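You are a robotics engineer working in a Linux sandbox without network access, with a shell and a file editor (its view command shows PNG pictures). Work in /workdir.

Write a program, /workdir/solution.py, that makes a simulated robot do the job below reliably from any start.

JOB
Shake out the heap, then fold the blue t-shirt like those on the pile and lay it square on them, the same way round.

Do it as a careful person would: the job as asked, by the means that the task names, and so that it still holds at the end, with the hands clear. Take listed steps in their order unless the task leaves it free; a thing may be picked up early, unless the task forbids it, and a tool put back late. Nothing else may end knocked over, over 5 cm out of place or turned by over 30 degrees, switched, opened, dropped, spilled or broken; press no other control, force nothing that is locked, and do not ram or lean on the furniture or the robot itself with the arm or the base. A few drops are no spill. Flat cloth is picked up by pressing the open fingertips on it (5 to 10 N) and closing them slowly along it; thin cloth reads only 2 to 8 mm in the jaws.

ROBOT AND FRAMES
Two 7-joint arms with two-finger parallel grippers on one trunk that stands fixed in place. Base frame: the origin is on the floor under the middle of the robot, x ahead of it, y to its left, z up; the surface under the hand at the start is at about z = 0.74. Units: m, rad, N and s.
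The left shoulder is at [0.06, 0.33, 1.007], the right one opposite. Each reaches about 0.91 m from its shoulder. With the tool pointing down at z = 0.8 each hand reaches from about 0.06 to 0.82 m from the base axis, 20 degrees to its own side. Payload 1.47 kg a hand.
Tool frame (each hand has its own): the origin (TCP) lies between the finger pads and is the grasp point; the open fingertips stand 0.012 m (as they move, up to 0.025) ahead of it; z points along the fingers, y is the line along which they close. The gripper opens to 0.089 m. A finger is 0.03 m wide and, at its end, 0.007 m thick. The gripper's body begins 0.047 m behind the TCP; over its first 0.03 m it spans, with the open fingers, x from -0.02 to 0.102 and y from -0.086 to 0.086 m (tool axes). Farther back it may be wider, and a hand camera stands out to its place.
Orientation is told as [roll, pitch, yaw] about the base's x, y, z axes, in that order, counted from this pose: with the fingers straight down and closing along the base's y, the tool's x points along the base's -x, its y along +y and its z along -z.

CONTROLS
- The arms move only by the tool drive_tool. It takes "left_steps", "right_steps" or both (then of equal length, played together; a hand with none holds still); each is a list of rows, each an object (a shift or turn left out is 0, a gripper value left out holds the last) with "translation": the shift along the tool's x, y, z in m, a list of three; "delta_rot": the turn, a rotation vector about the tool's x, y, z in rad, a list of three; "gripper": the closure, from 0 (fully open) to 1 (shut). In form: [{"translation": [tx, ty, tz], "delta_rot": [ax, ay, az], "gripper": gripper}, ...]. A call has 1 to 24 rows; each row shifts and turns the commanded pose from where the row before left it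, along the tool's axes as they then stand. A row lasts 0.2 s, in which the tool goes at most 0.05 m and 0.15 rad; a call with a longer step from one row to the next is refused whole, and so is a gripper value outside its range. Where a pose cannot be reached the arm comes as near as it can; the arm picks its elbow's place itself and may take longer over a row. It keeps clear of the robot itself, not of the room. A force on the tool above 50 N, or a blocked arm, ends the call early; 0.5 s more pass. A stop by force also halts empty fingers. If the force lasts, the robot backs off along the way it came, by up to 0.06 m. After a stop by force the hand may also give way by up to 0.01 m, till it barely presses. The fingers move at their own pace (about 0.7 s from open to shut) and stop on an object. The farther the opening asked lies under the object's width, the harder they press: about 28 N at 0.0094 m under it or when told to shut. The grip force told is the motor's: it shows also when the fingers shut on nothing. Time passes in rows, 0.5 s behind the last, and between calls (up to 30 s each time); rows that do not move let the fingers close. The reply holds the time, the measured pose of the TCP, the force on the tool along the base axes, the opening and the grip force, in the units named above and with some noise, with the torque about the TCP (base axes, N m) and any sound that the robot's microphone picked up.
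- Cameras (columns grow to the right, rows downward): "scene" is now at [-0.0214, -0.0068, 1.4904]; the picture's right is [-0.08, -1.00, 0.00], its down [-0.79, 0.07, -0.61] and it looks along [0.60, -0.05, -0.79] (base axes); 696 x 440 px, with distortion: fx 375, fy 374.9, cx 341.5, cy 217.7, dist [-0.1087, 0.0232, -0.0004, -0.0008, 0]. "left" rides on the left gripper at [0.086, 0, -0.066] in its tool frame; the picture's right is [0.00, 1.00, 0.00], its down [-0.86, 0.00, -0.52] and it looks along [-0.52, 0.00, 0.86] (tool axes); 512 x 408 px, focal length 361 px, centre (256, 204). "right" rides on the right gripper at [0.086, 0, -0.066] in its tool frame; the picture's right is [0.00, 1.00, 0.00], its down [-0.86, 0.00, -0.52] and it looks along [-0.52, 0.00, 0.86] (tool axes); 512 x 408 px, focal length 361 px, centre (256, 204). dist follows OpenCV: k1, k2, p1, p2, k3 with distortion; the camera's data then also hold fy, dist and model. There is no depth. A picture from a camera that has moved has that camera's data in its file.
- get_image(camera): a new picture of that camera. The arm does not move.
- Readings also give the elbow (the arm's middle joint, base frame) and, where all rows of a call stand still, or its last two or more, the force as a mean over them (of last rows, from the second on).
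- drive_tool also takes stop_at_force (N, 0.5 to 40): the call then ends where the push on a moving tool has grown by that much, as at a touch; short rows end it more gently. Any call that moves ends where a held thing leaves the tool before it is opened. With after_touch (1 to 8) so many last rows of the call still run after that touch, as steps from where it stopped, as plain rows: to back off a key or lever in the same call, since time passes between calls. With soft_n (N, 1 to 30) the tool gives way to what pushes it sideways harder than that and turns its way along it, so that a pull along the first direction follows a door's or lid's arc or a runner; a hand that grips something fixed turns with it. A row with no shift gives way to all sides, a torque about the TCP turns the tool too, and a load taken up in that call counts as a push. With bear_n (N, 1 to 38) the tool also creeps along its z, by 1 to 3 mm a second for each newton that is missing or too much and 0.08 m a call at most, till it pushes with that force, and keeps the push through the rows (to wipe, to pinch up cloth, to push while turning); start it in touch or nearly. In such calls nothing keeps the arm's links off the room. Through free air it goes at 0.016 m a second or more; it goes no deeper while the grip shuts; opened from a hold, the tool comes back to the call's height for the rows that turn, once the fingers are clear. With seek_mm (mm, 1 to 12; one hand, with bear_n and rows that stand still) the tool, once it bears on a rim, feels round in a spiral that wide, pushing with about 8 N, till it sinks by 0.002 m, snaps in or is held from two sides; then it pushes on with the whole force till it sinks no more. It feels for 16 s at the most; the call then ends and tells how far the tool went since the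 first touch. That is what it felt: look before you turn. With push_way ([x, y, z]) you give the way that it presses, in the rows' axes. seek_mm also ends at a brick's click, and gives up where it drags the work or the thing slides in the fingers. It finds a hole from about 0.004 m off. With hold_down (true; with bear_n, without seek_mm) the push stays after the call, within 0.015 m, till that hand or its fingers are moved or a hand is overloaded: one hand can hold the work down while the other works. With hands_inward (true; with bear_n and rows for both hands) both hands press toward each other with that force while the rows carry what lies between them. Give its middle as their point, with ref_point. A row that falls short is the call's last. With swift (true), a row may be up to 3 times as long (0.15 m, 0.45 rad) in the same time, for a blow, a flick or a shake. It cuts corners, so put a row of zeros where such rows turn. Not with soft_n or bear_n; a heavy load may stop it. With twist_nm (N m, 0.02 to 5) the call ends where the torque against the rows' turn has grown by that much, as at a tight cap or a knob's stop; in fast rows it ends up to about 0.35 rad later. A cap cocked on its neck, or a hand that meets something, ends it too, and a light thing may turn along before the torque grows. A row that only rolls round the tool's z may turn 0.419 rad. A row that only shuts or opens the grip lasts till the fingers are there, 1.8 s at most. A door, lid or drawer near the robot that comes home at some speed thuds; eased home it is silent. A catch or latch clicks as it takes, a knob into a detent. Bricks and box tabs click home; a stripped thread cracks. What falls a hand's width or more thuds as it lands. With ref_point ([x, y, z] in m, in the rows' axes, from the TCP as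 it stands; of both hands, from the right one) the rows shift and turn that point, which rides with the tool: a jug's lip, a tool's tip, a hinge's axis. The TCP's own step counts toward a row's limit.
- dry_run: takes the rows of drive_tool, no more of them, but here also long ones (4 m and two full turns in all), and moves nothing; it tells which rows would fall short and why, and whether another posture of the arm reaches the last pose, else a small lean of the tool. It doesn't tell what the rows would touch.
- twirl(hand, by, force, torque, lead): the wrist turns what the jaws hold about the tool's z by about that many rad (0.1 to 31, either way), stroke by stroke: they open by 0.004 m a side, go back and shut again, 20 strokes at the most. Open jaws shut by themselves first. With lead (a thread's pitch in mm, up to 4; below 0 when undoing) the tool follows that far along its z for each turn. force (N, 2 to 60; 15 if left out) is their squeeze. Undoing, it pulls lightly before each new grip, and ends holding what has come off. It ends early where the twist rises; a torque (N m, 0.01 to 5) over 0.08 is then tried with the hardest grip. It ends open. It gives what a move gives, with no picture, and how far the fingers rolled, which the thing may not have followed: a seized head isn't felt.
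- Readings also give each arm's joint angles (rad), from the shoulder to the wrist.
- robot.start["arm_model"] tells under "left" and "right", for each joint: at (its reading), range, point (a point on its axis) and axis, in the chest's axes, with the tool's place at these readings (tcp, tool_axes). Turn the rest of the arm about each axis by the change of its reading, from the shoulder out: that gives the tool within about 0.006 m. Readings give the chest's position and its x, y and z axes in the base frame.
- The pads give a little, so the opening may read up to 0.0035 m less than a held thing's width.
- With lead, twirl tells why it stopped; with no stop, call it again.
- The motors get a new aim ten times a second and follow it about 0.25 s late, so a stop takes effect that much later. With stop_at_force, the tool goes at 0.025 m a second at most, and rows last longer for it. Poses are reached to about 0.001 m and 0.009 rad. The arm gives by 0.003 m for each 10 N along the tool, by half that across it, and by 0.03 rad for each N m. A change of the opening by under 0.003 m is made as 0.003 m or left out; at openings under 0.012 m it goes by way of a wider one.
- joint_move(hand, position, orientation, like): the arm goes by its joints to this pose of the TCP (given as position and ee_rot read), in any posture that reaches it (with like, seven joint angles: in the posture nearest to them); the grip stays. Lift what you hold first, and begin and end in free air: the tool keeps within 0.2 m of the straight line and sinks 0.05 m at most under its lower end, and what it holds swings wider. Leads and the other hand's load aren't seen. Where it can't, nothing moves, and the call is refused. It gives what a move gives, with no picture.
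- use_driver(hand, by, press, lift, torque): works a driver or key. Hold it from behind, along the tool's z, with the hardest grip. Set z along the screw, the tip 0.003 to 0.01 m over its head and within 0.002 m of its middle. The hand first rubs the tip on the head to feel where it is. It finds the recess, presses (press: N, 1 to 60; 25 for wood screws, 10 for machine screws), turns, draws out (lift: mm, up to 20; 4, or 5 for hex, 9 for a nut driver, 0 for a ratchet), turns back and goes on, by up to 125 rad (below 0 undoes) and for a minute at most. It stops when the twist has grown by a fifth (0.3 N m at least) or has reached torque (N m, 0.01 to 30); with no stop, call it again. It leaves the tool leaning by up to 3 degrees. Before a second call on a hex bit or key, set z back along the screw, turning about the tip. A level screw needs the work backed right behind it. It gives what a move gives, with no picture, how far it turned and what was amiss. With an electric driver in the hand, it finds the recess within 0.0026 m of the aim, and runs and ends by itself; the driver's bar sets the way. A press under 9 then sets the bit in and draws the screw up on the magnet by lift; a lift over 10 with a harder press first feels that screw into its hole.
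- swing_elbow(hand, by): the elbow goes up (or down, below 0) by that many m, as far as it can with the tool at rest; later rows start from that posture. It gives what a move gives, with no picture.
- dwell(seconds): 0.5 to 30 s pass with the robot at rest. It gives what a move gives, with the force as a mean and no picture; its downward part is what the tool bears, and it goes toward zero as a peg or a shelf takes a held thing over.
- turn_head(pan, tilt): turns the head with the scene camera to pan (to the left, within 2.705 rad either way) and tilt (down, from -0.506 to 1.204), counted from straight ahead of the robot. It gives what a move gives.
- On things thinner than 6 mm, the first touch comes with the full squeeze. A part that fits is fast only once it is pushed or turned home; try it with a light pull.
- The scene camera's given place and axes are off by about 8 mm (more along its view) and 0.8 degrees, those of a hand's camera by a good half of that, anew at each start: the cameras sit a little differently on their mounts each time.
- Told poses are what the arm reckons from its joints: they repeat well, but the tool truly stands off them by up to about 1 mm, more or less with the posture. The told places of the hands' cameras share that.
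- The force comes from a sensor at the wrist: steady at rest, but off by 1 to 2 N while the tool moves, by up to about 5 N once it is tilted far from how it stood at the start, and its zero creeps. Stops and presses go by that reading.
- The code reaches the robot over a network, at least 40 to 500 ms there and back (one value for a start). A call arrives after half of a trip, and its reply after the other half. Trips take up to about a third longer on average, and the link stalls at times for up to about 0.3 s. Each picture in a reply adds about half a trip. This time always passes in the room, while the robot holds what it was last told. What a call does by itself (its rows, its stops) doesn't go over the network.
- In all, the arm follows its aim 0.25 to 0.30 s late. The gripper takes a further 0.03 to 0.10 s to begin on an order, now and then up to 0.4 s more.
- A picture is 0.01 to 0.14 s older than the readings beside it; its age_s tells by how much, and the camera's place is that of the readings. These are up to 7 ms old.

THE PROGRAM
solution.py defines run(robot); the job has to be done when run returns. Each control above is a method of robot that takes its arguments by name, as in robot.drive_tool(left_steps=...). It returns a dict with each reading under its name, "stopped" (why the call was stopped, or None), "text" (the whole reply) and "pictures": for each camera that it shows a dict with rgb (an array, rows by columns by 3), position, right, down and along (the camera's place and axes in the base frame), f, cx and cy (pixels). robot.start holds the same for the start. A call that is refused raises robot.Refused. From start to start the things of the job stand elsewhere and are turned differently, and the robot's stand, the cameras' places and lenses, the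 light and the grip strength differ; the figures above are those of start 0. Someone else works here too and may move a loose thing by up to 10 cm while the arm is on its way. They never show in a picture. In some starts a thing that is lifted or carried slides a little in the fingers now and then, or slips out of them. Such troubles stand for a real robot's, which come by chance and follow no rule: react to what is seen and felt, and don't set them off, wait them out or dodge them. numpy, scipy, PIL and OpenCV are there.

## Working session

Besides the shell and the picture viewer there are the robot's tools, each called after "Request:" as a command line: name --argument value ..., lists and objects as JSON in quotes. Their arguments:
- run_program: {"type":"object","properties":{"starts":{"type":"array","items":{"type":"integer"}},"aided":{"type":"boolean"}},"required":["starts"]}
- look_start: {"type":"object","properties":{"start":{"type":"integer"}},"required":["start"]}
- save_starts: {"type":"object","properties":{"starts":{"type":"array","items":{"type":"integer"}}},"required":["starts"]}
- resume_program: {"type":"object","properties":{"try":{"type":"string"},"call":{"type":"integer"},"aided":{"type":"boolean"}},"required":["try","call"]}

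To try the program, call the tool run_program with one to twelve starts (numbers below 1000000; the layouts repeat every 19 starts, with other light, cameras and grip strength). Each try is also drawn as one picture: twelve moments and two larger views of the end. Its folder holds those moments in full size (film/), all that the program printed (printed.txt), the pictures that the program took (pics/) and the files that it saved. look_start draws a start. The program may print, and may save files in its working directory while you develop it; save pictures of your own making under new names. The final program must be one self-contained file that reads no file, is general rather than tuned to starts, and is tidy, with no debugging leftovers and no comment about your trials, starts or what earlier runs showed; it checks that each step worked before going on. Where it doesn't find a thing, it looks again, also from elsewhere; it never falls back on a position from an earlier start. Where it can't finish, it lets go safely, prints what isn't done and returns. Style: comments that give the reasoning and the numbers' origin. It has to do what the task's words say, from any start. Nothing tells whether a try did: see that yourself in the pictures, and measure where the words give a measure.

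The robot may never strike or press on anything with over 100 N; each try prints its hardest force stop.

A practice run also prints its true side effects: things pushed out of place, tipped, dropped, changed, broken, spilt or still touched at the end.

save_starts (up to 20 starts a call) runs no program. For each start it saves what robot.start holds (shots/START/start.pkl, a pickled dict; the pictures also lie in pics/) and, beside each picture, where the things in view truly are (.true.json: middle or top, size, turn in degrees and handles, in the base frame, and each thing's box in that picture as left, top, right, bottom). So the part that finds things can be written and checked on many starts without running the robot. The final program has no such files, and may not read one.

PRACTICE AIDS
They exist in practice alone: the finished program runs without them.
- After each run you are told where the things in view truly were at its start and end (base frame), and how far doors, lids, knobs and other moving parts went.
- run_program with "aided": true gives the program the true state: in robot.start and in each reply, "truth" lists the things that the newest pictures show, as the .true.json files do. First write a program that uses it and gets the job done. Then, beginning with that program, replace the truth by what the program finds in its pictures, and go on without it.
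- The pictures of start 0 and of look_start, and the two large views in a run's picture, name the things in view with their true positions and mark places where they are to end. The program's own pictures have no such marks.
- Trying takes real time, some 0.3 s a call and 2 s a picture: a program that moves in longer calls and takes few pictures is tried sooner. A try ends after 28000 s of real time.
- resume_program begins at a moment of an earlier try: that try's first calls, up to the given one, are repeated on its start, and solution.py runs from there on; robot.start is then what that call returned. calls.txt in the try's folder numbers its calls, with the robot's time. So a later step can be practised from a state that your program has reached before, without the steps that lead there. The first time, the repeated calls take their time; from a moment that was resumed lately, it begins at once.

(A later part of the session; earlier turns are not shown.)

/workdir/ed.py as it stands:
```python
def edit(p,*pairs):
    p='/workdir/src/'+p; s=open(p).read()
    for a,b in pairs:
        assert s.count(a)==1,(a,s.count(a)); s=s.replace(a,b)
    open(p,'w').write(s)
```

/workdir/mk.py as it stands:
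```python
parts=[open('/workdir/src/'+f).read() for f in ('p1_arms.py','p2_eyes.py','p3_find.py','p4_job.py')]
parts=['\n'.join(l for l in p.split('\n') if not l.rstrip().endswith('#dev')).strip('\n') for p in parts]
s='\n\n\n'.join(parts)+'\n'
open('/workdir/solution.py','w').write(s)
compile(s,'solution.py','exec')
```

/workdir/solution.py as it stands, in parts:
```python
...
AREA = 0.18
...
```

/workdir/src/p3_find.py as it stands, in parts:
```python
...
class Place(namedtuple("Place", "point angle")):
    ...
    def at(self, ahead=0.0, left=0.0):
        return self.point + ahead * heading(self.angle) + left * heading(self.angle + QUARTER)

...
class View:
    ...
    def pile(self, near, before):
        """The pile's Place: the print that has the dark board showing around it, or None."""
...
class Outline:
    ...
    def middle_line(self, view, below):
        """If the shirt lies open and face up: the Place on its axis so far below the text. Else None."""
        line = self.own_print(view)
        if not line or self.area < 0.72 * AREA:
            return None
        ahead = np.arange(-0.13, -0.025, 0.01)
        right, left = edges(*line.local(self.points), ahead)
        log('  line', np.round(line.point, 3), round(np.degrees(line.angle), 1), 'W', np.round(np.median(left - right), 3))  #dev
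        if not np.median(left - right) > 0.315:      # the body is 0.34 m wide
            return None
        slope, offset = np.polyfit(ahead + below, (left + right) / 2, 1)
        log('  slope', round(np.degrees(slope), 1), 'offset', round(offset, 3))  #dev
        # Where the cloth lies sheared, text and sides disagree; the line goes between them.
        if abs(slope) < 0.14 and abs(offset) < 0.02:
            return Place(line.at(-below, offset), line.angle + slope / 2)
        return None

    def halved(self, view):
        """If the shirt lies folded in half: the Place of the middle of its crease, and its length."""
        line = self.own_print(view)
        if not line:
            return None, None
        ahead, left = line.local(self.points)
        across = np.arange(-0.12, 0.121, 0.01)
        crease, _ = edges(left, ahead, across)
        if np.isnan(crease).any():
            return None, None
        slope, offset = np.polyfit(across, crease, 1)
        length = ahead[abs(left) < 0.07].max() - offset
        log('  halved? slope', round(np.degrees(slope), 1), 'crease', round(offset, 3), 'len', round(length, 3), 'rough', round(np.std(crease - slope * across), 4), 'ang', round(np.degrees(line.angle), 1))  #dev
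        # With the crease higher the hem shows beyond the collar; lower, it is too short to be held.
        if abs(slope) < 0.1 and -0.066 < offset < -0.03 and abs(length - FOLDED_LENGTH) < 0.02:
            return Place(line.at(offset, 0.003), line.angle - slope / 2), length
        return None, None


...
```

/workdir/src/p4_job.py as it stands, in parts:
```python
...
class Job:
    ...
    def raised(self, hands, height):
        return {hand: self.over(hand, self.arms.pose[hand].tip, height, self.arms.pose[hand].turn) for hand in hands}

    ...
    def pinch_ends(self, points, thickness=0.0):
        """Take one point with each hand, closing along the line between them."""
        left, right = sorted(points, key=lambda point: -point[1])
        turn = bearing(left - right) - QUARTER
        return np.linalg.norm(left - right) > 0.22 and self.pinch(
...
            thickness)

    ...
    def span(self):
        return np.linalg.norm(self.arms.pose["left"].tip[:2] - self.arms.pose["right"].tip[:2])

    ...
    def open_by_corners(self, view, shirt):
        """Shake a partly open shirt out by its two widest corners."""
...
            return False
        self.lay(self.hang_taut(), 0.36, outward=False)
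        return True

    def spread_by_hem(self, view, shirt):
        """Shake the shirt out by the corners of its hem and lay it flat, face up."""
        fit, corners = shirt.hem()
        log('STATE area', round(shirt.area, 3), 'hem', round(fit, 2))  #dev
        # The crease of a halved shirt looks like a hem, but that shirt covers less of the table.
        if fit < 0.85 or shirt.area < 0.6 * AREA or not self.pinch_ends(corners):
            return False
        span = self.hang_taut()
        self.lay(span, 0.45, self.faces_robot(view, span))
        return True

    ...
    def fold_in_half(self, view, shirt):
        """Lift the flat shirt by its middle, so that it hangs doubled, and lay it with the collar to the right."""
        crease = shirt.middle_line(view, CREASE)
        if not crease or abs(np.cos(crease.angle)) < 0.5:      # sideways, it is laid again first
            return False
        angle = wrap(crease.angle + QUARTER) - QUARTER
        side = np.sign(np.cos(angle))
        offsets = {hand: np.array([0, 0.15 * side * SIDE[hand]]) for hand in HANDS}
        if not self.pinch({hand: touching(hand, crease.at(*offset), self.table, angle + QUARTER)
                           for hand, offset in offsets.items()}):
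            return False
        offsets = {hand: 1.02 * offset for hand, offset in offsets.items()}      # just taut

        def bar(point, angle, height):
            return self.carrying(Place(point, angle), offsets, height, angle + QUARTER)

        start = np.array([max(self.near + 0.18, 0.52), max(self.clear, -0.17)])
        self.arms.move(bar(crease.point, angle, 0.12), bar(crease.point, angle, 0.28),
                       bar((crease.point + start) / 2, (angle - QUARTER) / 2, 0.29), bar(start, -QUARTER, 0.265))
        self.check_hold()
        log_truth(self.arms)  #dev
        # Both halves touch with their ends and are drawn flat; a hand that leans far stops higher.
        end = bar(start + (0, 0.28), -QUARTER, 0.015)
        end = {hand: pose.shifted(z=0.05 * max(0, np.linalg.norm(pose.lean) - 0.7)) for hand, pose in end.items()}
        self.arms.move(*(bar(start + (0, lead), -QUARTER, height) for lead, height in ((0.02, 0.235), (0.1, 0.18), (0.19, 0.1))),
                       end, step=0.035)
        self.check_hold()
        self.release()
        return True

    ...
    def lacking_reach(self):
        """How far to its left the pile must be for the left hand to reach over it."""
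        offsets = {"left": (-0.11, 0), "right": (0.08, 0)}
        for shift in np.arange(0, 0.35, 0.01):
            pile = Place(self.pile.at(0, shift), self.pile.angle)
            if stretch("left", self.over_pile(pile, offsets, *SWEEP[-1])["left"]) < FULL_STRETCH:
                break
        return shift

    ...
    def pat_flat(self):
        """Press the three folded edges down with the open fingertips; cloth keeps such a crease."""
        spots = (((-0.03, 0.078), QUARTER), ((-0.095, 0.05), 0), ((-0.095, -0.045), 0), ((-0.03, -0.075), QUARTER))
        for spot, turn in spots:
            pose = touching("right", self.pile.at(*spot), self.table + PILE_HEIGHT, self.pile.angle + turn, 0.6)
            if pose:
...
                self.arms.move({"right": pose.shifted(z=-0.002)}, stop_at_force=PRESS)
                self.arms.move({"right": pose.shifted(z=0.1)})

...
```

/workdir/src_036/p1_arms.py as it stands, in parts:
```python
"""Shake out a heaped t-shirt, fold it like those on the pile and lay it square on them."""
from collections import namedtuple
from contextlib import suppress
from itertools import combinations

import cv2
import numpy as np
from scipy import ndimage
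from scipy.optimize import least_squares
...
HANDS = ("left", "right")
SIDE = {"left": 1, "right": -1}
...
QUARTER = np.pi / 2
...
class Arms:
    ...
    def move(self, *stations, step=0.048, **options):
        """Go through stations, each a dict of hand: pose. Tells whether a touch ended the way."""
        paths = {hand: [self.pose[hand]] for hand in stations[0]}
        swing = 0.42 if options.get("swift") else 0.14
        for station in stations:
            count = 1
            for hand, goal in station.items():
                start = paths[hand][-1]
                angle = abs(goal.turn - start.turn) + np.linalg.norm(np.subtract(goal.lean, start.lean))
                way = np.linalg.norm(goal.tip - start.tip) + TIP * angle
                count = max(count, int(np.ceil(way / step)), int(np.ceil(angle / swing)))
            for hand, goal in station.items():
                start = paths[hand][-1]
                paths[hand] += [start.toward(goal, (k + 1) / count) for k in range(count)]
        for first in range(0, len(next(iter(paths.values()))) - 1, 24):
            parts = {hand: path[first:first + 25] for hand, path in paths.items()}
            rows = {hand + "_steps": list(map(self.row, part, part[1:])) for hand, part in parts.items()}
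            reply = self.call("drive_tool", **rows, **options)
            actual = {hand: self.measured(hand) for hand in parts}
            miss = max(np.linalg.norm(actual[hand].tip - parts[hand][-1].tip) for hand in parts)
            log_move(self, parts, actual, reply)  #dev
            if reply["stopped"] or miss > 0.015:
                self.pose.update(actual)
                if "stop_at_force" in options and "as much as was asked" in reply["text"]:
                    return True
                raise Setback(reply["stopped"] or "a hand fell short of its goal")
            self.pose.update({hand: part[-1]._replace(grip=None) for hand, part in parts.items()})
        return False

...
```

View /workdir/pics/s.png

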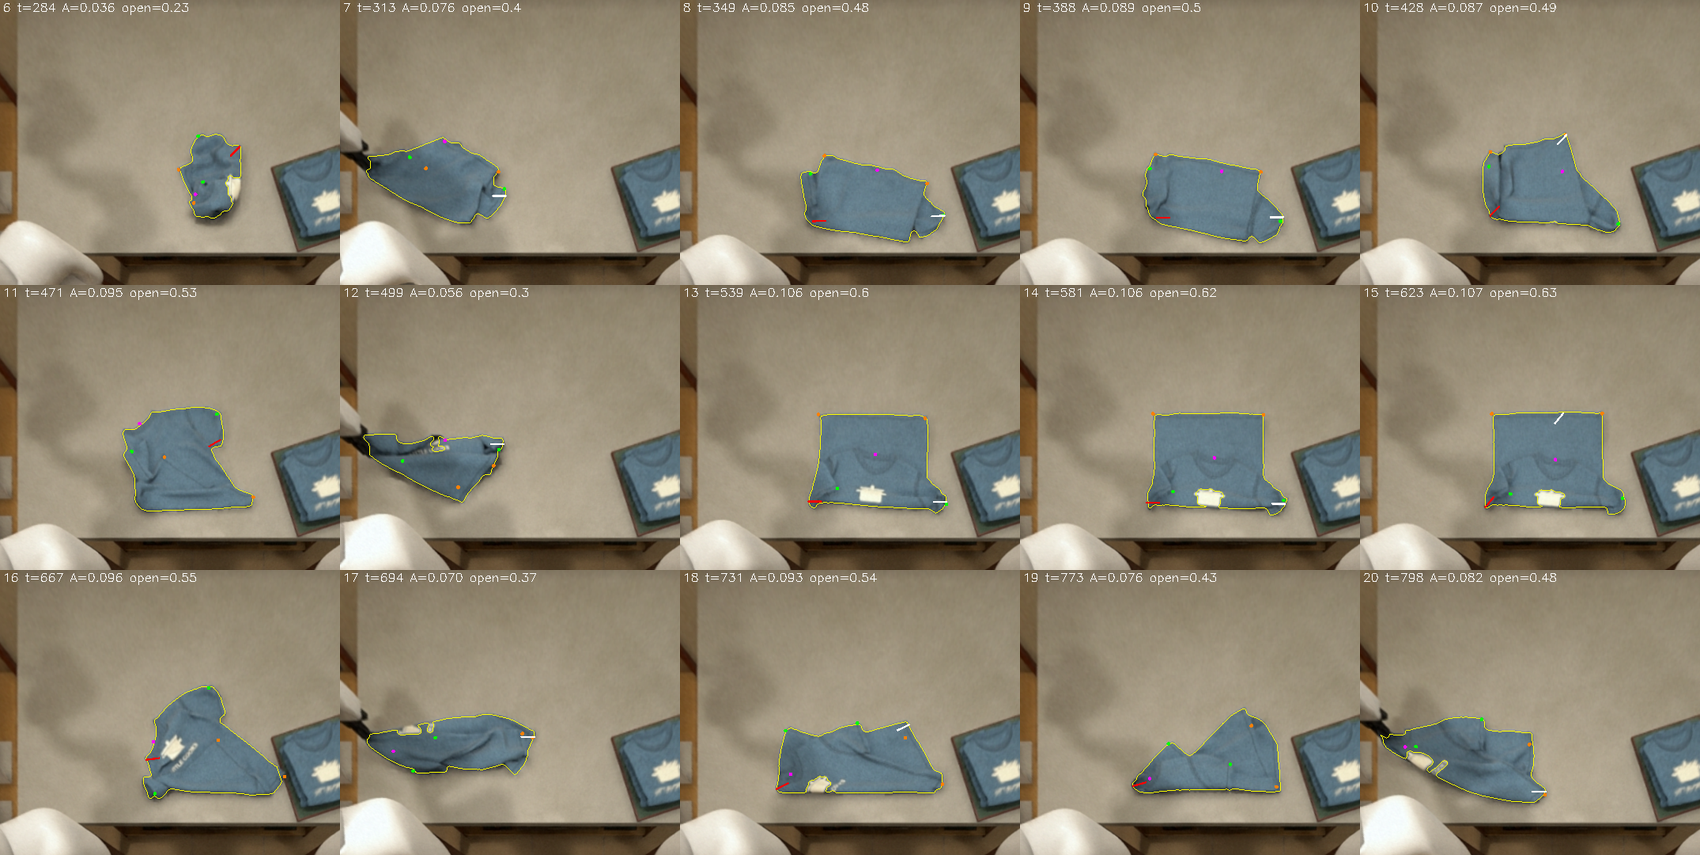

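```bash
cd /workdir; cat > /tmp/e3.py <<'E'
import sys; sys.path.insert(0,'/workdir')
from ed import edit
edit('p4_job.py',
('''        # The crease of a halved shirt looks like a hem, but that shirt covers less of the table.
        if fit < 0.85 or shirt.area < 0.6 * AREA or''','''        # The crease of a halved shirt looks like a hem, but that shirt covers 0.53 of the area at most.
        if fit < 0.85 or shirt.area < 0.56 * AREA or'''))
E
python3 /tmp/e3.py; python3 mk.py; sed -n '505,760p' solution.py
```

```text
              "is not of the pile's size": abs(most[::2] + most[1::2]).max() > 0.025,
              "has cloth sticking out": (most - usual > (0.015, 0.015, 0.015, 0.02)).any()}
    return next((f"the shirt on the pile {fault}" for fault, found in faults.items() if found), None)


# ------------------------------------------------------------------------------- the job

PINCH = 0.04         # opening for a pinch: it gathers a ridge 0.02 m high
PRESS = 7.0          # N on the open fingertips, within the 5 to 10 N that flat cloth wants
GIVE = 0.0003        # m by which the arm yields for each newton
EMPTY = 0.001        # two plies read about 0.003 m in the jaws, nothing reads 0
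CREASE = 0.043       # halved this far under the text, the hem ends just short of the collar
GAZES = ((0.0, 0.97), (-0.45, 0.9), (0.45, 0.9), (0.0, 0.75))      # pan and tilt; the first shows all in reach
# The held fold's way over the pile: right of its left edge, over its top, and the left hand's lag.
# Going down at 45 degrees lays cloth without pulling at it, so the lower fold's place does not
# depend on the sleeve. The stiff crease hangs on in line with the leaning fingers; hence the lag.
SWEEP = ((0.0, 0.38, 0.01), (0.06, 0.355, 0.02), (0.135, 0.285, 0.022), (0.195, 0.225, 0.022), (0.265, 0.15, 0.011))
RETURN = ((0.2, 0.185, 0.011), (0.13, 0.15, 0.007), (0.027, 0.025, 0.006))
SLANT = -0.12        # rad, see slant()
ROUNDS, SPARE = 36, 12       # looks in all and kept for a new try; a clean pass takes five or six


def slant(pile):
    """The way in which the left fingers lean over the pile, counted from its right toward its collar.

    Leaning toward the collar, they would curl the hanging crease into a pleat, so they lean a little
    away from it, unless that is over 0.8 rad off the arm's own way and costs too much reach.
    """
    return max(SLANT, azimuth("left", pile.at(-0.11)) - (pile.angle - QUARTER) - 0.8)


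class Job:
    def __init__(self, robot):
        self.arms = Arms(robot)
        self.gaze = None
        self.error = np.zeros(6)     # of the head camera's mount
        self.table = 0.74            # about right by the data sheet, and felt for below
        self.near = None             # x of the table's front edge
        self.pile = None
        self.pushed = 0.0            # how far the pile has been slid to its left, to be undone
        self.draws = 0               # how often the heap has been taken by a loose end

    # --- getting to know the place

    def camera(self, gaze=GAZES[0]):
        if gaze != self.gaze:
            self.arms.call("turn_head", pan=gaze[0], tilt=gaze[1])
            self.gaze = gaze
        return Camera(self.arms.call("get_image", camera="scene")["pictures"]["scene"], self.error)

    def prepare(self):
        self.arms.park()
        self.calibrate()
        self.arms.park()
        view = View(self.camera(), self.table)
        self.near = view.near_edge()
        self.feel_table(view)

    def calibrate(self):
        """Correct the head camera by the fingertips, shown to it all over the working area."""
        sightings = []
        for height in (0.16, 0.2):
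            for spots in (((0.42, 0.36), (0.40, -0.12)), ((0.78, 0.30), (0.76, -0.10)), ((0.55, 0.15), (0.50, -0.50))):
                station = {}
                for hand, spot in zip(HANDS, np.array(spots)):
                    turn = azimuth(hand, spot) - 0.9 * SIDE[hand]     # side-on, so the arm hides nothing
                    station[hand] = Pose(np.array([*spot, self.table + height]), turn, 0.9 * heading(turn), 1.0)
                self.arms.move(station)
                camera = self.camera()
                for hand in HANDS:
                    pose = self.arms.measured(hand)
                    sightings.append((camera.picture, pose.tip, camera.find_fingertips(pose)))
            self.error, misses = mount_error(sightings)
            if misses.max() < 2:      # px; else a second round outvotes the bad sighting
                return

    def feel_table(self, view):
        """Touch the barest spot before the left hand with its shut fingertips."""
        room = ndimage.distance_transform_edt(~view.cloth & (view.colour[..., 1] > 0.65))
        room *= (GRID[..., 0] > self.near + 0.1) & (np.linalg.norm(GRID - SHOULDER["left"][:2], axis=-1) < 0.6)
        pose = self.over("left", GRID[np.unravel_index(room.argmax(), room.shape)], 0.03).opened(0)
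        self.arms.move({"left": pose.shifted(z=0.12)}, {"left": pose})
        if not self.arms.move({"left": pose.shifted(z=-0.06)}, stop_at_force=4):
            raise Setback("the table is not where it should be")
        self.table = self.arms.pose["left"].tip[2] + 0.0005      # the pads yield by that much
        self.arms.move({"left": pose.shifted(z=0.12)})
        self.arms.park(["left"])

    @property
    def clear(self):
        """Left of this y the table stays free of the board, even once that is slid into reach."""
        return max(self.pile.at(ahead, 0.12 + self.lacking_reach())[1] for ahead in (-0.14, 0.15))

    def lane(self, span=0.0):
        """The y along which the shirt is laid: ahead of the robot, its sleeves and the hands off the pile."""
        return max(0.03, self.clear + 0.04 + np.clip(span, 0.38, 0.48) / 2)

    def seen_pile(self, camera):
        return View(camera, self.table + PILE_HEIGHT).pile(self.near, self.pile)

    def look(self):
        """The table's top view and the shirt's outline, which is None if the shirt covers the pile."""
        for gaze in GAZES:
            camera = self.camera(gaze)
            seen = self.seen_pile(camera)
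            pile = seen or self.pile
            if not pile:
                continue
            view = View(camera, self.table + 0.005)
            free = ~view.covered_by(pile, self.table, PILE_HEIGHT + 0.03, 0.015) & (GRID[..., 0] > self.near - 0.03)
            parts = pieces(view.cloth & free, 0.012)      # even the tight heap covers 0.03 m2
            if parts:
                self.pile = pile
                return view, Outline(parts[0])
            # A print on top of the pile stands higher than the pile's own and so shows elsewhere.
            if self.pile and not (seen and np.linalg.norm(seen.point - self.pile.point) < 0.008):
                return view, None
        raise Setback("the shirt is nowhere to be seen" if self.pile else "the shirt or its pile is nowhere to be seen")

    # --- holding cloth

    def over(self, hand, xy, height, turn=None):
        return reaching(hand, xy, self.table + height, turn)

    def raised(self, hands, height):
        return {hand: self.over(hand, self.arms.pose[hand].tip, height, self.arms.pose[hand].turn) for hand in hands}

    def holds(self, hand):
        return EMPTY < self.arms.width(hand) < PINCH / 2

    def check_hold(self, hands=HANDS):
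        for hand in hands:
            if not self.holds(hand):
                raise Setback(f"the {hand} hand has no cloth")

    def pinch(self, poses, thickness=0.0):
        """Press the open fingertips on the cloth, shut them along it and lift; False if out of reach.

        On cloth that may be heaped up to some thickness, each hand feels its way down.
        """
        if None in poses.values():
            return False
        height = max(pose.tip[2] for pose in poses.values()) - self.table
        above = {hand: self.over(hand, pose.tip, height + 0.14, pose.turn).opened(PINCH) for hand, pose in poses.items()}
        self.arms.move(above, {hand: pose.shifted(z=0.025 + thickness) for hand, pose in poses.items()})
        unloaded = {hand: self.arms.push(hand) for hand in poses}
        pressed = {hand: pose.shifted(z=-0.0015) for hand, pose in poses.items()}
        if thickness:
            for hand in poses:
                self.arms.move({hand: pressed[hand]}, stop_at_force=PRESS)
        else:
            self.arms.move(pressed)
        for _ in range(3):
            excess = {hand: self.arms.push(hand) - unloaded[hand] - PRESS for hand in poses}
            if max(map(abs, excess.values())) < 2.5:
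                break
            self.arms.move({hand: self.arms.pose[hand].shifted(z=GIVE * excess[hand]) for hand in poses})
        # The fingertips come forward by 0.0015 m as they shut, so the hand rises by as much.
        self.arms.move({hand: self.arms.pose[hand].shifted(z=0.0015).opened(0) for hand in poses})
        self.arms.move(self.raised(poses, height + thickness + 0.07))
        self.check_hold(poses)
        return True

    def pinch_ends(self, points, thickness=0.0):
        """Take one point with each hand, closing along the line between them."""
        left, right = sorted(points, key=lambda point: -point[1])
        turn = bearing(left - right) - QUARTER
        return np.linalg.norm(left - right) > 0.22 and self.pinch(
            {hand: touching(hand, point, self.table, turn, QUARTER) for hand, point in zip(HANDS, (left, right))},
            thickness)

    def release(self, hands=HANDS):
        self.arms.move({hand: self.arms.pose[hand].opened(0.03) for hand in hands})
        self.arms.move({hand: self.arms.pose[hand].drawn_back(0.15).shifted(z=0.05) for hand in hands})
        self.arms.park(hands)

    def put_down(self):
        """Lay whatever is still held out long on the free table, and park both hands."""
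        holding = [hand for hand in HANDS if self.holds(hand)][-1:]
        for hand in HANDS:
            if hand not in holding:
                with suppress(Setback):       # if this way out is barred, parking takes another
                    self.arms.move({hand: self.arms.pose[hand].opened(np.clip(self.arms.width(hand), PINCH, JAWS))})
                    self.arms.move({hand: self.arms.pose[hand].drawn_back(0.08).shifted(z=0.03)})
                self.arms.park([hand])
        for hand in holding:
            # Laid toward the robot: the held tuft stays standing, and on the far side it would
            # show as cloth where there is none.
            x, y = max(self.near, 0.33) + 0.08, max(0.03, self.clear + 0.2)
            self.arms.move(self.raised([hand], 0.5), {hand: self.over(hand, (x + 0.25, y), 0.5)},
                           {hand: self.over(hand, (x + 0.2, y), 0.28)}, {hand: self.over(hand, (x, y), 0.07)})
            self.release([hand])

    # --- shaking out

    def span(self):
        return np.linalg.norm(self.arms.pose["left"].tip[:2] - self.arms.pose["right"].tip[:2])

    def abreast(self, x, height, span):
        """Both hands side by side over the lane."""
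        lane = self.lane(span)
        spots = {hand: np.array([x, lane + SIDE[hand] * span / 2]) for hand in HANDS}
        return {hand: self.over(hand, spot, height, azimuth(hand, np.array([0.8, spot[1]]))) for hand, spot in spots.items()}

    def farthest_x(self, height, span):
        for x in np.arange(0.92, 0.6, -0.01):
            poses = self.abreast(x, height, span)
            # Lying flatter than 1.15 rad, the wrist would come near the table.
            if all(stretch(hand, pose) < EASY_STRETCH and (height > 0.1 or np.linalg.norm(pose.lean) < 1.15)
                   for hand, pose in poses.items()):
                break
        return x

    def shake(self, hands):
        rest = {hand: self.arms.pose[hand] for hand in hands}
        dipped = {hand: pose.shifted(x=-0.06, z=-0.10) for hand, pose in rest.items()}
        self.arms.move(*[dipped, dipped, rest, rest] * 2, step=0.14, swift=True)
        self.check_hold(hands)

    def hang_taut(self):
        """Lift the shirt by both hands, shake it and stretch it; gives the span between the hands."""
        span = self.span()
        self.arms.move(self.raised(HANDS, 0.16), self.abreast(0.55, 0.56, span - 0.02))
        self.shake(HANDS)
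        self.arms.move(self.abreast(0.55, 0.56, 0.62), stop_at_force=3)
        self.check_hold()
        return self.span() - 0.012      # the stop comes late and leaves the cloth overstretched

    def faces_robot(self, view, span):
        """Whether the shirt, hanging by its hem, shows its print, which is 0.3 m from the hem."""
        self.arms.move(self.abreast(0.55, 0.52, span))
        y, z = np.meshgrid(np.linspace(-0.06, 0.06, 25), np.linspace(0.15, 0.29, 29))
        chest = self.camera().sample(np.dstack([np.full_like(y, 0.55), self.lane(span) + y, self.table + z]))
        share = 1 - is_blue(chest / view.table_colour).mean()
        return share > 0.1

    def lay(self, span, length, outward):
        """Draw the hanging shirt down on the table; the side that trails comes to lie on top.

        It goes down at about 45 degrees and is then dragged, which pulls the last loop flat.
        """
        near = max(self.near, 0.33)
        if outward:
            start, end, drag = 0.27, min(near + length + 0.03, self.farthest_x(0.03, span)), 0.09
        else:
            start, end, drag = min(near + length + 0.16, self.farthest_x(length + 0.05, span)), near + 0.06, -0.08
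        line = zip(np.linspace(start, end - drag, 6), np.linspace(length, 0.06, 6))
        self.arms.move(self.abreast(start, length + 0.05, span), *(self.abreast(x, height, span) for x, height in line),
                       self.abreast(end, 0.03, span))
        self.check_hold()
        self.release()

    def fetch(self, view, shirt):
        """Bring a shirt that lies out of the left hand's way to the middle of the table."""
        hand = "right" if shirt.middle[1] < 0.1 else "left"
        spot = shirt.farthest(unit(SHOULDER[hand][:2] + (0.4, 0) - shirt.middle))
```

```bash
cd /workdir; cat > /tmp/e4.py <<'E'
import sys; sys.path.insert(0,'/workdir')
from ed import edit
edit('p1_arms.py',
('''"""Shake out a heaped t-shirt, fold it like those on the pile and lay it square on them."""
''','''"""Shake out a heaped t-shirt, fold it like those on the pile and lay it square on them.

The heap is drawn out by a loose end and shaken, then shaken by its hem and laid flat, face up.
It is halved across the chest, and its sides are folded under as it is laid on the pile.
Before each step the head camera tells what state the shirt is in, so a step that has failed
is simply done again. Lengths are in m, angles in rad, forces in N.
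"""
'''),
('''        swing = 0.42 if options.get("swift") else 0.14
''','''        swing = 0.42 if options.get("swift") else 0.14      # like the step, just within a row's limit
'''),
('''            if reply["stopped"] or miss > 0.015:
''','''            if reply["stopped"] or miss > 0.015:      # more than the arm yields under any planned load
'''))
edit('p3_find.py',
('''        if not line or self.area < 0.72 * AREA:
''','''        if not line or self.area < 0.72 * AREA:      # the body alone; the sleeves may be tucked in
'''),
('''        # With the crease higher the hem shows beyond the collar; lower, it is too short to be held.
''','''        # The crease belongs 0.047 m under the text. Much higher, the hem shows beyond the collar;
        # much lower, the hem is too short to be held.
'''))
edit('p4_job.py',
('''ROUNDS, SPARE = 36, 12       # looks in all and kept for a new try; a clean pass takes five or six
''','''ROUNDS = 36          # of looking and acting; a clean pass takes five or six
SPARE = 12           # rounds that it may take to open a folded shirt and fold it anew
'''),
('''        room = ndimage.distance_transform_edt(~view.cloth & (view.colour[..., 1] > 0.65))
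''','''        room = ndimage.distance_transform_edt(~view.cloth & (view.colour[..., 1] > 0.65))      # darker is the board
'''),
('''        return max(self.pile.at(ahead, 0.12 + self.lacking_reach())[1] for ahead in (-0.14, 0.15))
''','''        # The board's two left corners: it measures 0.23 by 0.28 m.
        return max(self.pile.at(ahead, 0.12 + self.lacking_reach())[1] for ahead in (-0.14, 0.15))
'''),
('''        return max(0.03, self.clear + 0.04 + np.clip(span, 0.38, 0.48) / 2)
''','''        return max(0.03, self.clear + 0.04 + np.clip(span, 0.38, 0.48) / 2)      # the laid shirt's width
'''),
('''        span = self.span()
        self.arms.move(self.raised(HANDS, 0.16),''','''        span = self.span()
        # At 0.56 m it hangs free, being 0.47 m long. It is shaken slack, so that it cannot tear loose.
        self.arms.move(self.raised(HANDS, 0.16),'''),
('''        return share > 0.1
''','''        return share > 0.1      # the pot covers about a fifth of this patch
'''),
('''        near = max(self.near, 0.33)
        if outward:''','''        near = max(self.near, 0.33)      # nearer, the arms would be cramped
        if outward:'''),
('''        if shirt.area < 0.45 * AREA or not self.pinch_ends(''','''        # A doubled shirt covers half the area; with less than that it is still a heap.
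        if shirt.area < 0.45 * AREA or not self.pinch_ends('''),
('''        offsets = {hand: np.array([0, 0.15 * side * SIDE[hand]]) for hand in HANDS}
''','''        offsets = {hand: np.array([0, 0.15 * side * SIDE[hand]]) for hand in HANDS}      # 0.02 m inside the sides
'''),
('''        start = np.array([max(self.near + 0.18, 0.52), max(self.clear, -0.17)])
''','''        # Doubled, it hangs 0.245 m long; it is turned while it hangs clear of the table.
        start = np.array([max(self.near + 0.18, 0.52), max(self.clear, -0.17)])
'''),
('''        offsets = {"left": (-0.11, 0), "right": (0.08, 0)}
''','''        offsets = {"left": (-0.11, 0), "right": (0.08, 0)}      # about where fold_onto_pile takes hold
'''),
('''        spots = (((-0.03, 0.078), QUARTER),''','''        # Each spot lies 0.03 m inside an edge, with the fingertips side by side along it.
        spots = (((-0.03, 0.078), QUARTER),'''))
E
python3 /tmp/e4.py; python3 mk.py; sed -n '775,1030p' solution.py; grep -h "print share" runs/037_start*/log.txt | sort | uniq -c
```

```text
    def draw_out(self, view, shirt):
        """Hang the heap by a loose end, lay it out long, take its other end too and shake it out."""
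        poses = [pose for end in shirt.loose_ends() if (pose := touching(
            "left", end, self.table, wrap(bearing(end - shirt.middle) - QUARTER, np.pi), QUARTER))]
        poses = [pose for pose in poses if np.linalg.norm(pose.lean) < 0.9]      # or the hand lies on the heap
        if not poses:
            return False
        self.draws += 1
        self.pinch({"left": poses[(self.draws - 1) % len(poses)]}, 0.02)      # another end each time, for another fall
        x, y = max(0.5, self.near + 0.2), self.lane() - 0.13
        # The longest way across the shirt, sleeve to far hem corner, is 0.55 m.
        self.arms.move(self.raised(["left"], 0.3), {"left": self.over("left", (x, y), 0.66, 0.0)})
        self.shake(["left"])
        self.arms.move({"left": self.over("left", (x, y), 0.58, 0.0)}, {"left": self.over("left", (x, y + 0.62), 0.07, 0.0)})
        self.check_hold(["left"])
        _, strip = self.look()
        end = strip and strip.farthest(heading(-QUARTER))
        if not strip or np.linalg.norm(end - self.arms.pose["left"].tip[:2]) < 0.22 or not self.pinch(
                {"right": touching("right", end, self.table, 0.0, QUARTER)}, 0.02):
            raise Setback("the shirt's other end cannot be taken")
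        self.lay(self.hang_taut(), 0.36, outward=False)      # inward, so that the hem lies flat and far
        return True

    def open_by_corners(self, view, shirt):
        """Shake a partly open shirt out by its two widest corners."""
        # A doubled shirt covers half the area; with less than that it is still a heap.
        if shirt.area < 0.45 * AREA or not self.pinch_ends(shirt.wide_corners(), 0.02):
            return False
        self.lay(self.hang_taut(), 0.36, outward=False)
        return True

    def spread_by_hem(self, view, shirt):
        """Shake the shirt out by the corners of its hem and lay it flat, face up."""
        fit, corners = shirt.hem()
        # The crease of a halved shirt looks like a hem, but that shirt covers 0.53 of the area at most.
        if fit < 0.85 or shirt.area < 0.56 * AREA or not self.pinch_ends(corners):
            return False
        span = self.hang_taut()
        self.lay(span, 0.45, self.faces_robot(view, span))
        return True

    # --- folding

    def carrying(self, place, offsets, height, turn):
        """Both hands at their offsets (ahead, left) from a place."""
        return {hand: self.over(hand, place.at(*offset), height, turn) for hand, offset in offsets.items()}

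    def fold_in_half(self, view, shirt):
        """Lift the flat shirt by its middle, so that it hangs doubled, and lay it with the collar to the right."""
        crease = shirt.middle_line(view, CREASE)
        if not crease or abs(np.cos(crease.angle)) < 0.5:      # sideways, it is laid again first
            return False
        angle = wrap(crease.angle + QUARTER) - QUARTER
        side = np.sign(np.cos(angle))
        offsets = {hand: np.array([0, 0.15 * side * SIDE[hand]]) for hand in HANDS}      # 0.02 m inside the sides
        if not self.pinch({hand: touching(hand, crease.at(*offset), self.table, angle + QUARTER)
                           for hand, offset in offsets.items()}):
            return False
        offsets = {hand: 1.02 * offset for hand, offset in offsets.items()}      # just taut

        def bar(point, angle, height):
            return self.carrying(Place(point, angle), offsets, height, angle + QUARTER)

        # Doubled, it hangs 0.245 m long; it is turned while it hangs clear of the table.
        start = np.array([max(self.near + 0.18, 0.52), max(self.clear, -0.17)])
        self.arms.move(bar(crease.point, angle, 0.12), bar(crease.point, angle, 0.28),
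                       bar((crease.point + start) / 2, (angle - QUARTER) / 2, 0.29), bar(start, -QUARTER, 0.265))
        self.check_hold()
        # Both halves touch with their ends and are drawn flat; a hand that leans far stops higher.
        end = bar(start + (0, 0.28), -QUARTER, 0.015)
        end = {hand: pose.shifted(z=0.05 * max(0, np.linalg.norm(pose.lean) - 0.7)) for hand, pose in end.items()}
        self.arms.move(*(bar(start + (0, lead), -QUARTER, height) for lead, height in ((0.02, 0.235), (0.1, 0.18), (0.19, 0.1))),
                       end, step=0.035)
        self.check_hold()
        self.release()
        return True

    def over_pile(self, pile, offsets, right, height, lag):
        """The held fold so far right of the pile's left edge and so high over its top."""
        # The lag shears the layers by some 0.023 rad, so the way over the pile slants against that.
        place = Place(pile.at(0.001 + 0.023 * right, FOLDED_WIDTH / 2 - right), pile.angle)
        z = self.table + PILE_HEIGHT + height
        # The left hand must pass under the right forearm: both lean so that their wrists part.
        left = reaching("left", place.at(*np.add(offsets["left"], (0, lag))), z, pile.angle,
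                        pile.angle - QUARTER + slant(pile), least=0.7)
        right = reaching("right", place.at(*offsets["right"]), z, pile.angle)
        return {"left": left, "right": right._replace(lean=right.lean + min(2 * height, 0.3) * heading(pile.angle + QUARTER))}

    def lacking_reach(self):
        """How far to its left the pile must be for the left hand to reach over it."""
        offsets = {"left": (-0.11, 0), "right": (0.08, 0)}      # about where fold_onto_pile takes hold
        for shift in np.arange(0, 0.35, 0.01):
            pile = Place(self.pile.at(0, shift), self.pile.angle)
            if stretch("left", self.over_pile(pile, offsets, *SWEEP[-1])["left"]) < FULL_STRETCH:
                break
        return shift

    def slide_pile(self, shift):
        """Push the board sideways (to its left above 0) with the right hand's open fingers."""
        pile, side = self.pile, np.sign(shift)
        turn = pile.angle - side * QUARTER      # the hand's camera faces away from the pile
        lean = -0.15 * heading(turn)            # so that only the fingertips touch, and only the board

        def fingers(gap, height):
            # The board is 0.23 m wide and a finger 0.03 m; open fingertips end 0.013 m short of shut ones.
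            spot = pile.at(0.004, 0.003 - side * (0.115 + 0.013 + gap))
            return {"right": Pose(np.array([*spot, self.table + height - 0.013]), turn, lean).opened(JAWS)}

        before = self.seen_pile(self.camera())
        self.arms.move(fingers(0.03, 0.2), fingers(0.03, 0.09))
        self.arms.move(fingers(0.03, 0.005), stop_at_force=5)
        if self.arms.pose["right"].tip[2] > fingers(0.03, 0.009)["right"].tip[2]:      # the board's thickness
            raise Setback("something lies beside the board")
        self.arms.move(fingers(-abs(shift), 0.005), step=0.015)
        self.arms.move(fingers(0.03 - abs(shift), 0.005), fingers(0.04 - abs(shift), 0.2))
        self.arms.park(["right"])
        # The top print shows how far the pile really went, whichever shirt it is on.
        after = self.seen_pile(self.camera())
        if before and after:
            self.pile = Place(pile.point + after.point - before.point, pile.angle + wrap(after.angle - before.angle))
        else:
            self.pile = Place(pile.at(0, shift), pile.angle)
        self.pushed += pile.local(self.pile.point)[1]

    def slide_back(self):
        """Undo the sliding; gives what is amiss, or None."""
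        for _ in range(3):
            try:
                if abs(self.pushed) > 0.01:
                    self.slide_pile(-self.pushed)
            except Setback:
                self.put_down()
        return "the pile is not back in its place" if abs(self.pushed) > 0.03 else None

    def fold_onto_pile(self, view, shirt):
        """Lift the halved shirt by the line of its left fold and lay it on the pile in a zigzag.

        The left side hangs down behind that line. The right side touches first and is laid out
        to the right; the hands then come back and lay the chest over it.
        """
        crease, length = shirt.halved(view)
        if not crease or not -2.0 < crease.angle < 0.3:      # the wrists turn no farther
            return False
        if (shift := self.lacking_reach()) > 0:
            self.slide_pile(shift + 0.015)
            return True
        # Held at the crease, and at the shoulder together with the hem. If the left hand will have
        # to lean toward the collar over the pile, it takes hold with that lean already.
        lean = {"left": 0.8 * (slant(self.pile) - SLANT), "right": 0.0}
        held = {"left": 0.013 + 0.03 * lean["left"], "right": length - 0.043}
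        fold = FOLDED_WIDTH / 2 - 0.011      # the pinched ridge and the fold's loop add that much
        if not self.pinch({hand: touching(hand, crease.at(ahead, fold), self.table + 0.003, crease.angle, lean=lean[hand])
                           for hand, ahead in held.items()}):
            return False
        offsets = {hand: np.array([ahead - length / 2 - 0.001 * SIDE[hand], 0]) for hand, ahead in held.items()}
        middle = crease.at(length / 2)
        halfway = (middle + self.pile.at(0, FOLDED_WIDTH / 2)) / 2
        self.arms.move(*(self.carrying(Place(point, angle), offsets, height, angle) for point, angle, height in (
            (crease.at(length / 2, 0.7 * fold), crease.angle, 0.15), (middle, crease.angle, 0.33),
            (halfway, (crease.angle + self.pile.angle) / 2, 0.43))))
        self.check_hold()
        self.pile = self.seen_pile(self.camera()) or self.pile      # someone may have moved it meanwhile
        if self.lacking_reach() > 0.015:
            raise Setback("the pile has been moved out of reach")
        self.arms.move(*(self.over_pile(self.pile, offsets, *station) for station in SWEEP), step=0.04)
        self.arms.move(*(self.over_pile(self.pile, offsets, *station) for station in RETURN), step=0.035)
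        self.check_hold()
        self.release()
        return True

    # --- finishing

    def pat_flat(self):
        """Press the three folded edges down with the open fingertips; cloth keeps such a crease."""
        # Each spot lies 0.03 m inside an edge, with the fingertips side by side along it.
        spots = (((-0.03, 0.078), QUARTER), ((-0.095, 0.05), 0), ((-0.095, -0.045), 0), ((-0.03, -0.075), QUARTER))
        for spot, turn in spots:
            pose = touching("right", self.pile.at(*spot), self.table + PILE_HEIGHT, self.pile.angle + turn, 0.6)
            if pose:
                self.arms.move({"right": pose.shifted(z=0.1).opened(0.045)}, {"right": pose.shifted(z=0.045)})
                self.arms.move({"right": pose.shifted(z=-0.002)}, stop_at_force=PRESS)
                self.arms.move({"right": pose.shifted(z=0.1)})

    def inspect(self):
        """Look straight down on the pile with the right hand's camera; gives what is amiss, or None."""
        # That camera looks 0.54 rad back from the fingers' way, and then stands 0.045 m ahead of them.
        tip = np.array([*self.pile.at(-0.045), self.table + 0.36])
        self.arms.move({"right": Pose(tip, self.pile.angle, 0.54 * heading(self.pile.angle)).opened(JAWS)})
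        camera = Camera(self.arms.call("get_image", camera="right")["pictures"]["right"])
        self.arms.park(["right"])
        return flaw(camera, self.pile, self.table + PILE_HEIGHT)

    def take_off(self):
        """Lift a badly laid shirt off the pile, to begin again."""
        # At the shoulder front and back come up together; the middle serves if the shirt lies far off.
        for spot in (self.pile.at(0.08, 0.075), self.pile.point):
            with suppress(Setback):
                if self.pinch({"right": touching("right", spot, self.table + PILE_HEIGHT, self.pile.angle, QUARTER)}, 0.04):
                    break
        self.put_down()

    def work(self):
        """Look, take the most advanced step that the shirt's state allows, and so on; gives what is left undone."""
        steps = (self.fold_onto_pile, self.fold_in_half, self.spread_by_hem, self.open_by_corners, self.draw_out, self.fetch)
        taken = []      # since the shirt was last a heap; a step that has not helped thrice is passed over
        for rounds_left in range(ROUNDS, 0, -1):
            undone = "the shirt is not folded on the pile"
            try:
                view, shirt = self.look()
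                if not shirt:
                    self.pat_flat()
                    undone = self.inspect()
                    if not undone or rounds_left < SPARE:      # too few rounds are left to do it better
                        break
                    taken.clear()
                    self.take_off()
                    continue
                for step in steps:
                    taken.append(step)
                    if taken.count(step) <= 3 and step(view, shirt):
                        break
                    taken.pop()
                else:
                    return "the shirt lies out of reach"
                if step in (self.draw_out, self.fetch):
                    taken.clear()
            except Setback as setback:
                undone += f" ({setback})"
                with suppress(Setback):
                    self.put_down()
        return undone


def run(robot):
    job = Job(robot)
    try:
        job.prepare()
        undone = [job.work(), job.slide_back()]
    except Setback as setback:
        undone = [f"the job had to be broken off ({setback})"]
        with suppress(Setback):
            job.put_down()
    undone = "; ".join(filter(None, undone))
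    print(f"Not done: {undone}." if undone else "Done: the shirt lies folded on the pile.")
      2   print share 0.0
      2   print share 0.39
      1   print share 0.4
      3   print share 0.41
      4   print share 0.43
      4   print share 0.44
      5   print share 0.45
      2   print share 0.47
      1   print share 0.48
```

```bash
cd /workdir; sed -i 's/# the pot covers about a fifth of this patch/# the print covers about 0.4 of this patch, the back none/' src/p4_job.py; python3 mk.py; grep -nE '[^.]\b(log|snap|mark|final|verdict|log_truth|log_move|truth|open)\(|#dev' solution.py; cp solution.py solution_038.py; cp -r src src_038; md5sum solution.py
```

```text
9596fa8565072b6f58338e2b6075cca1  solution.py
```

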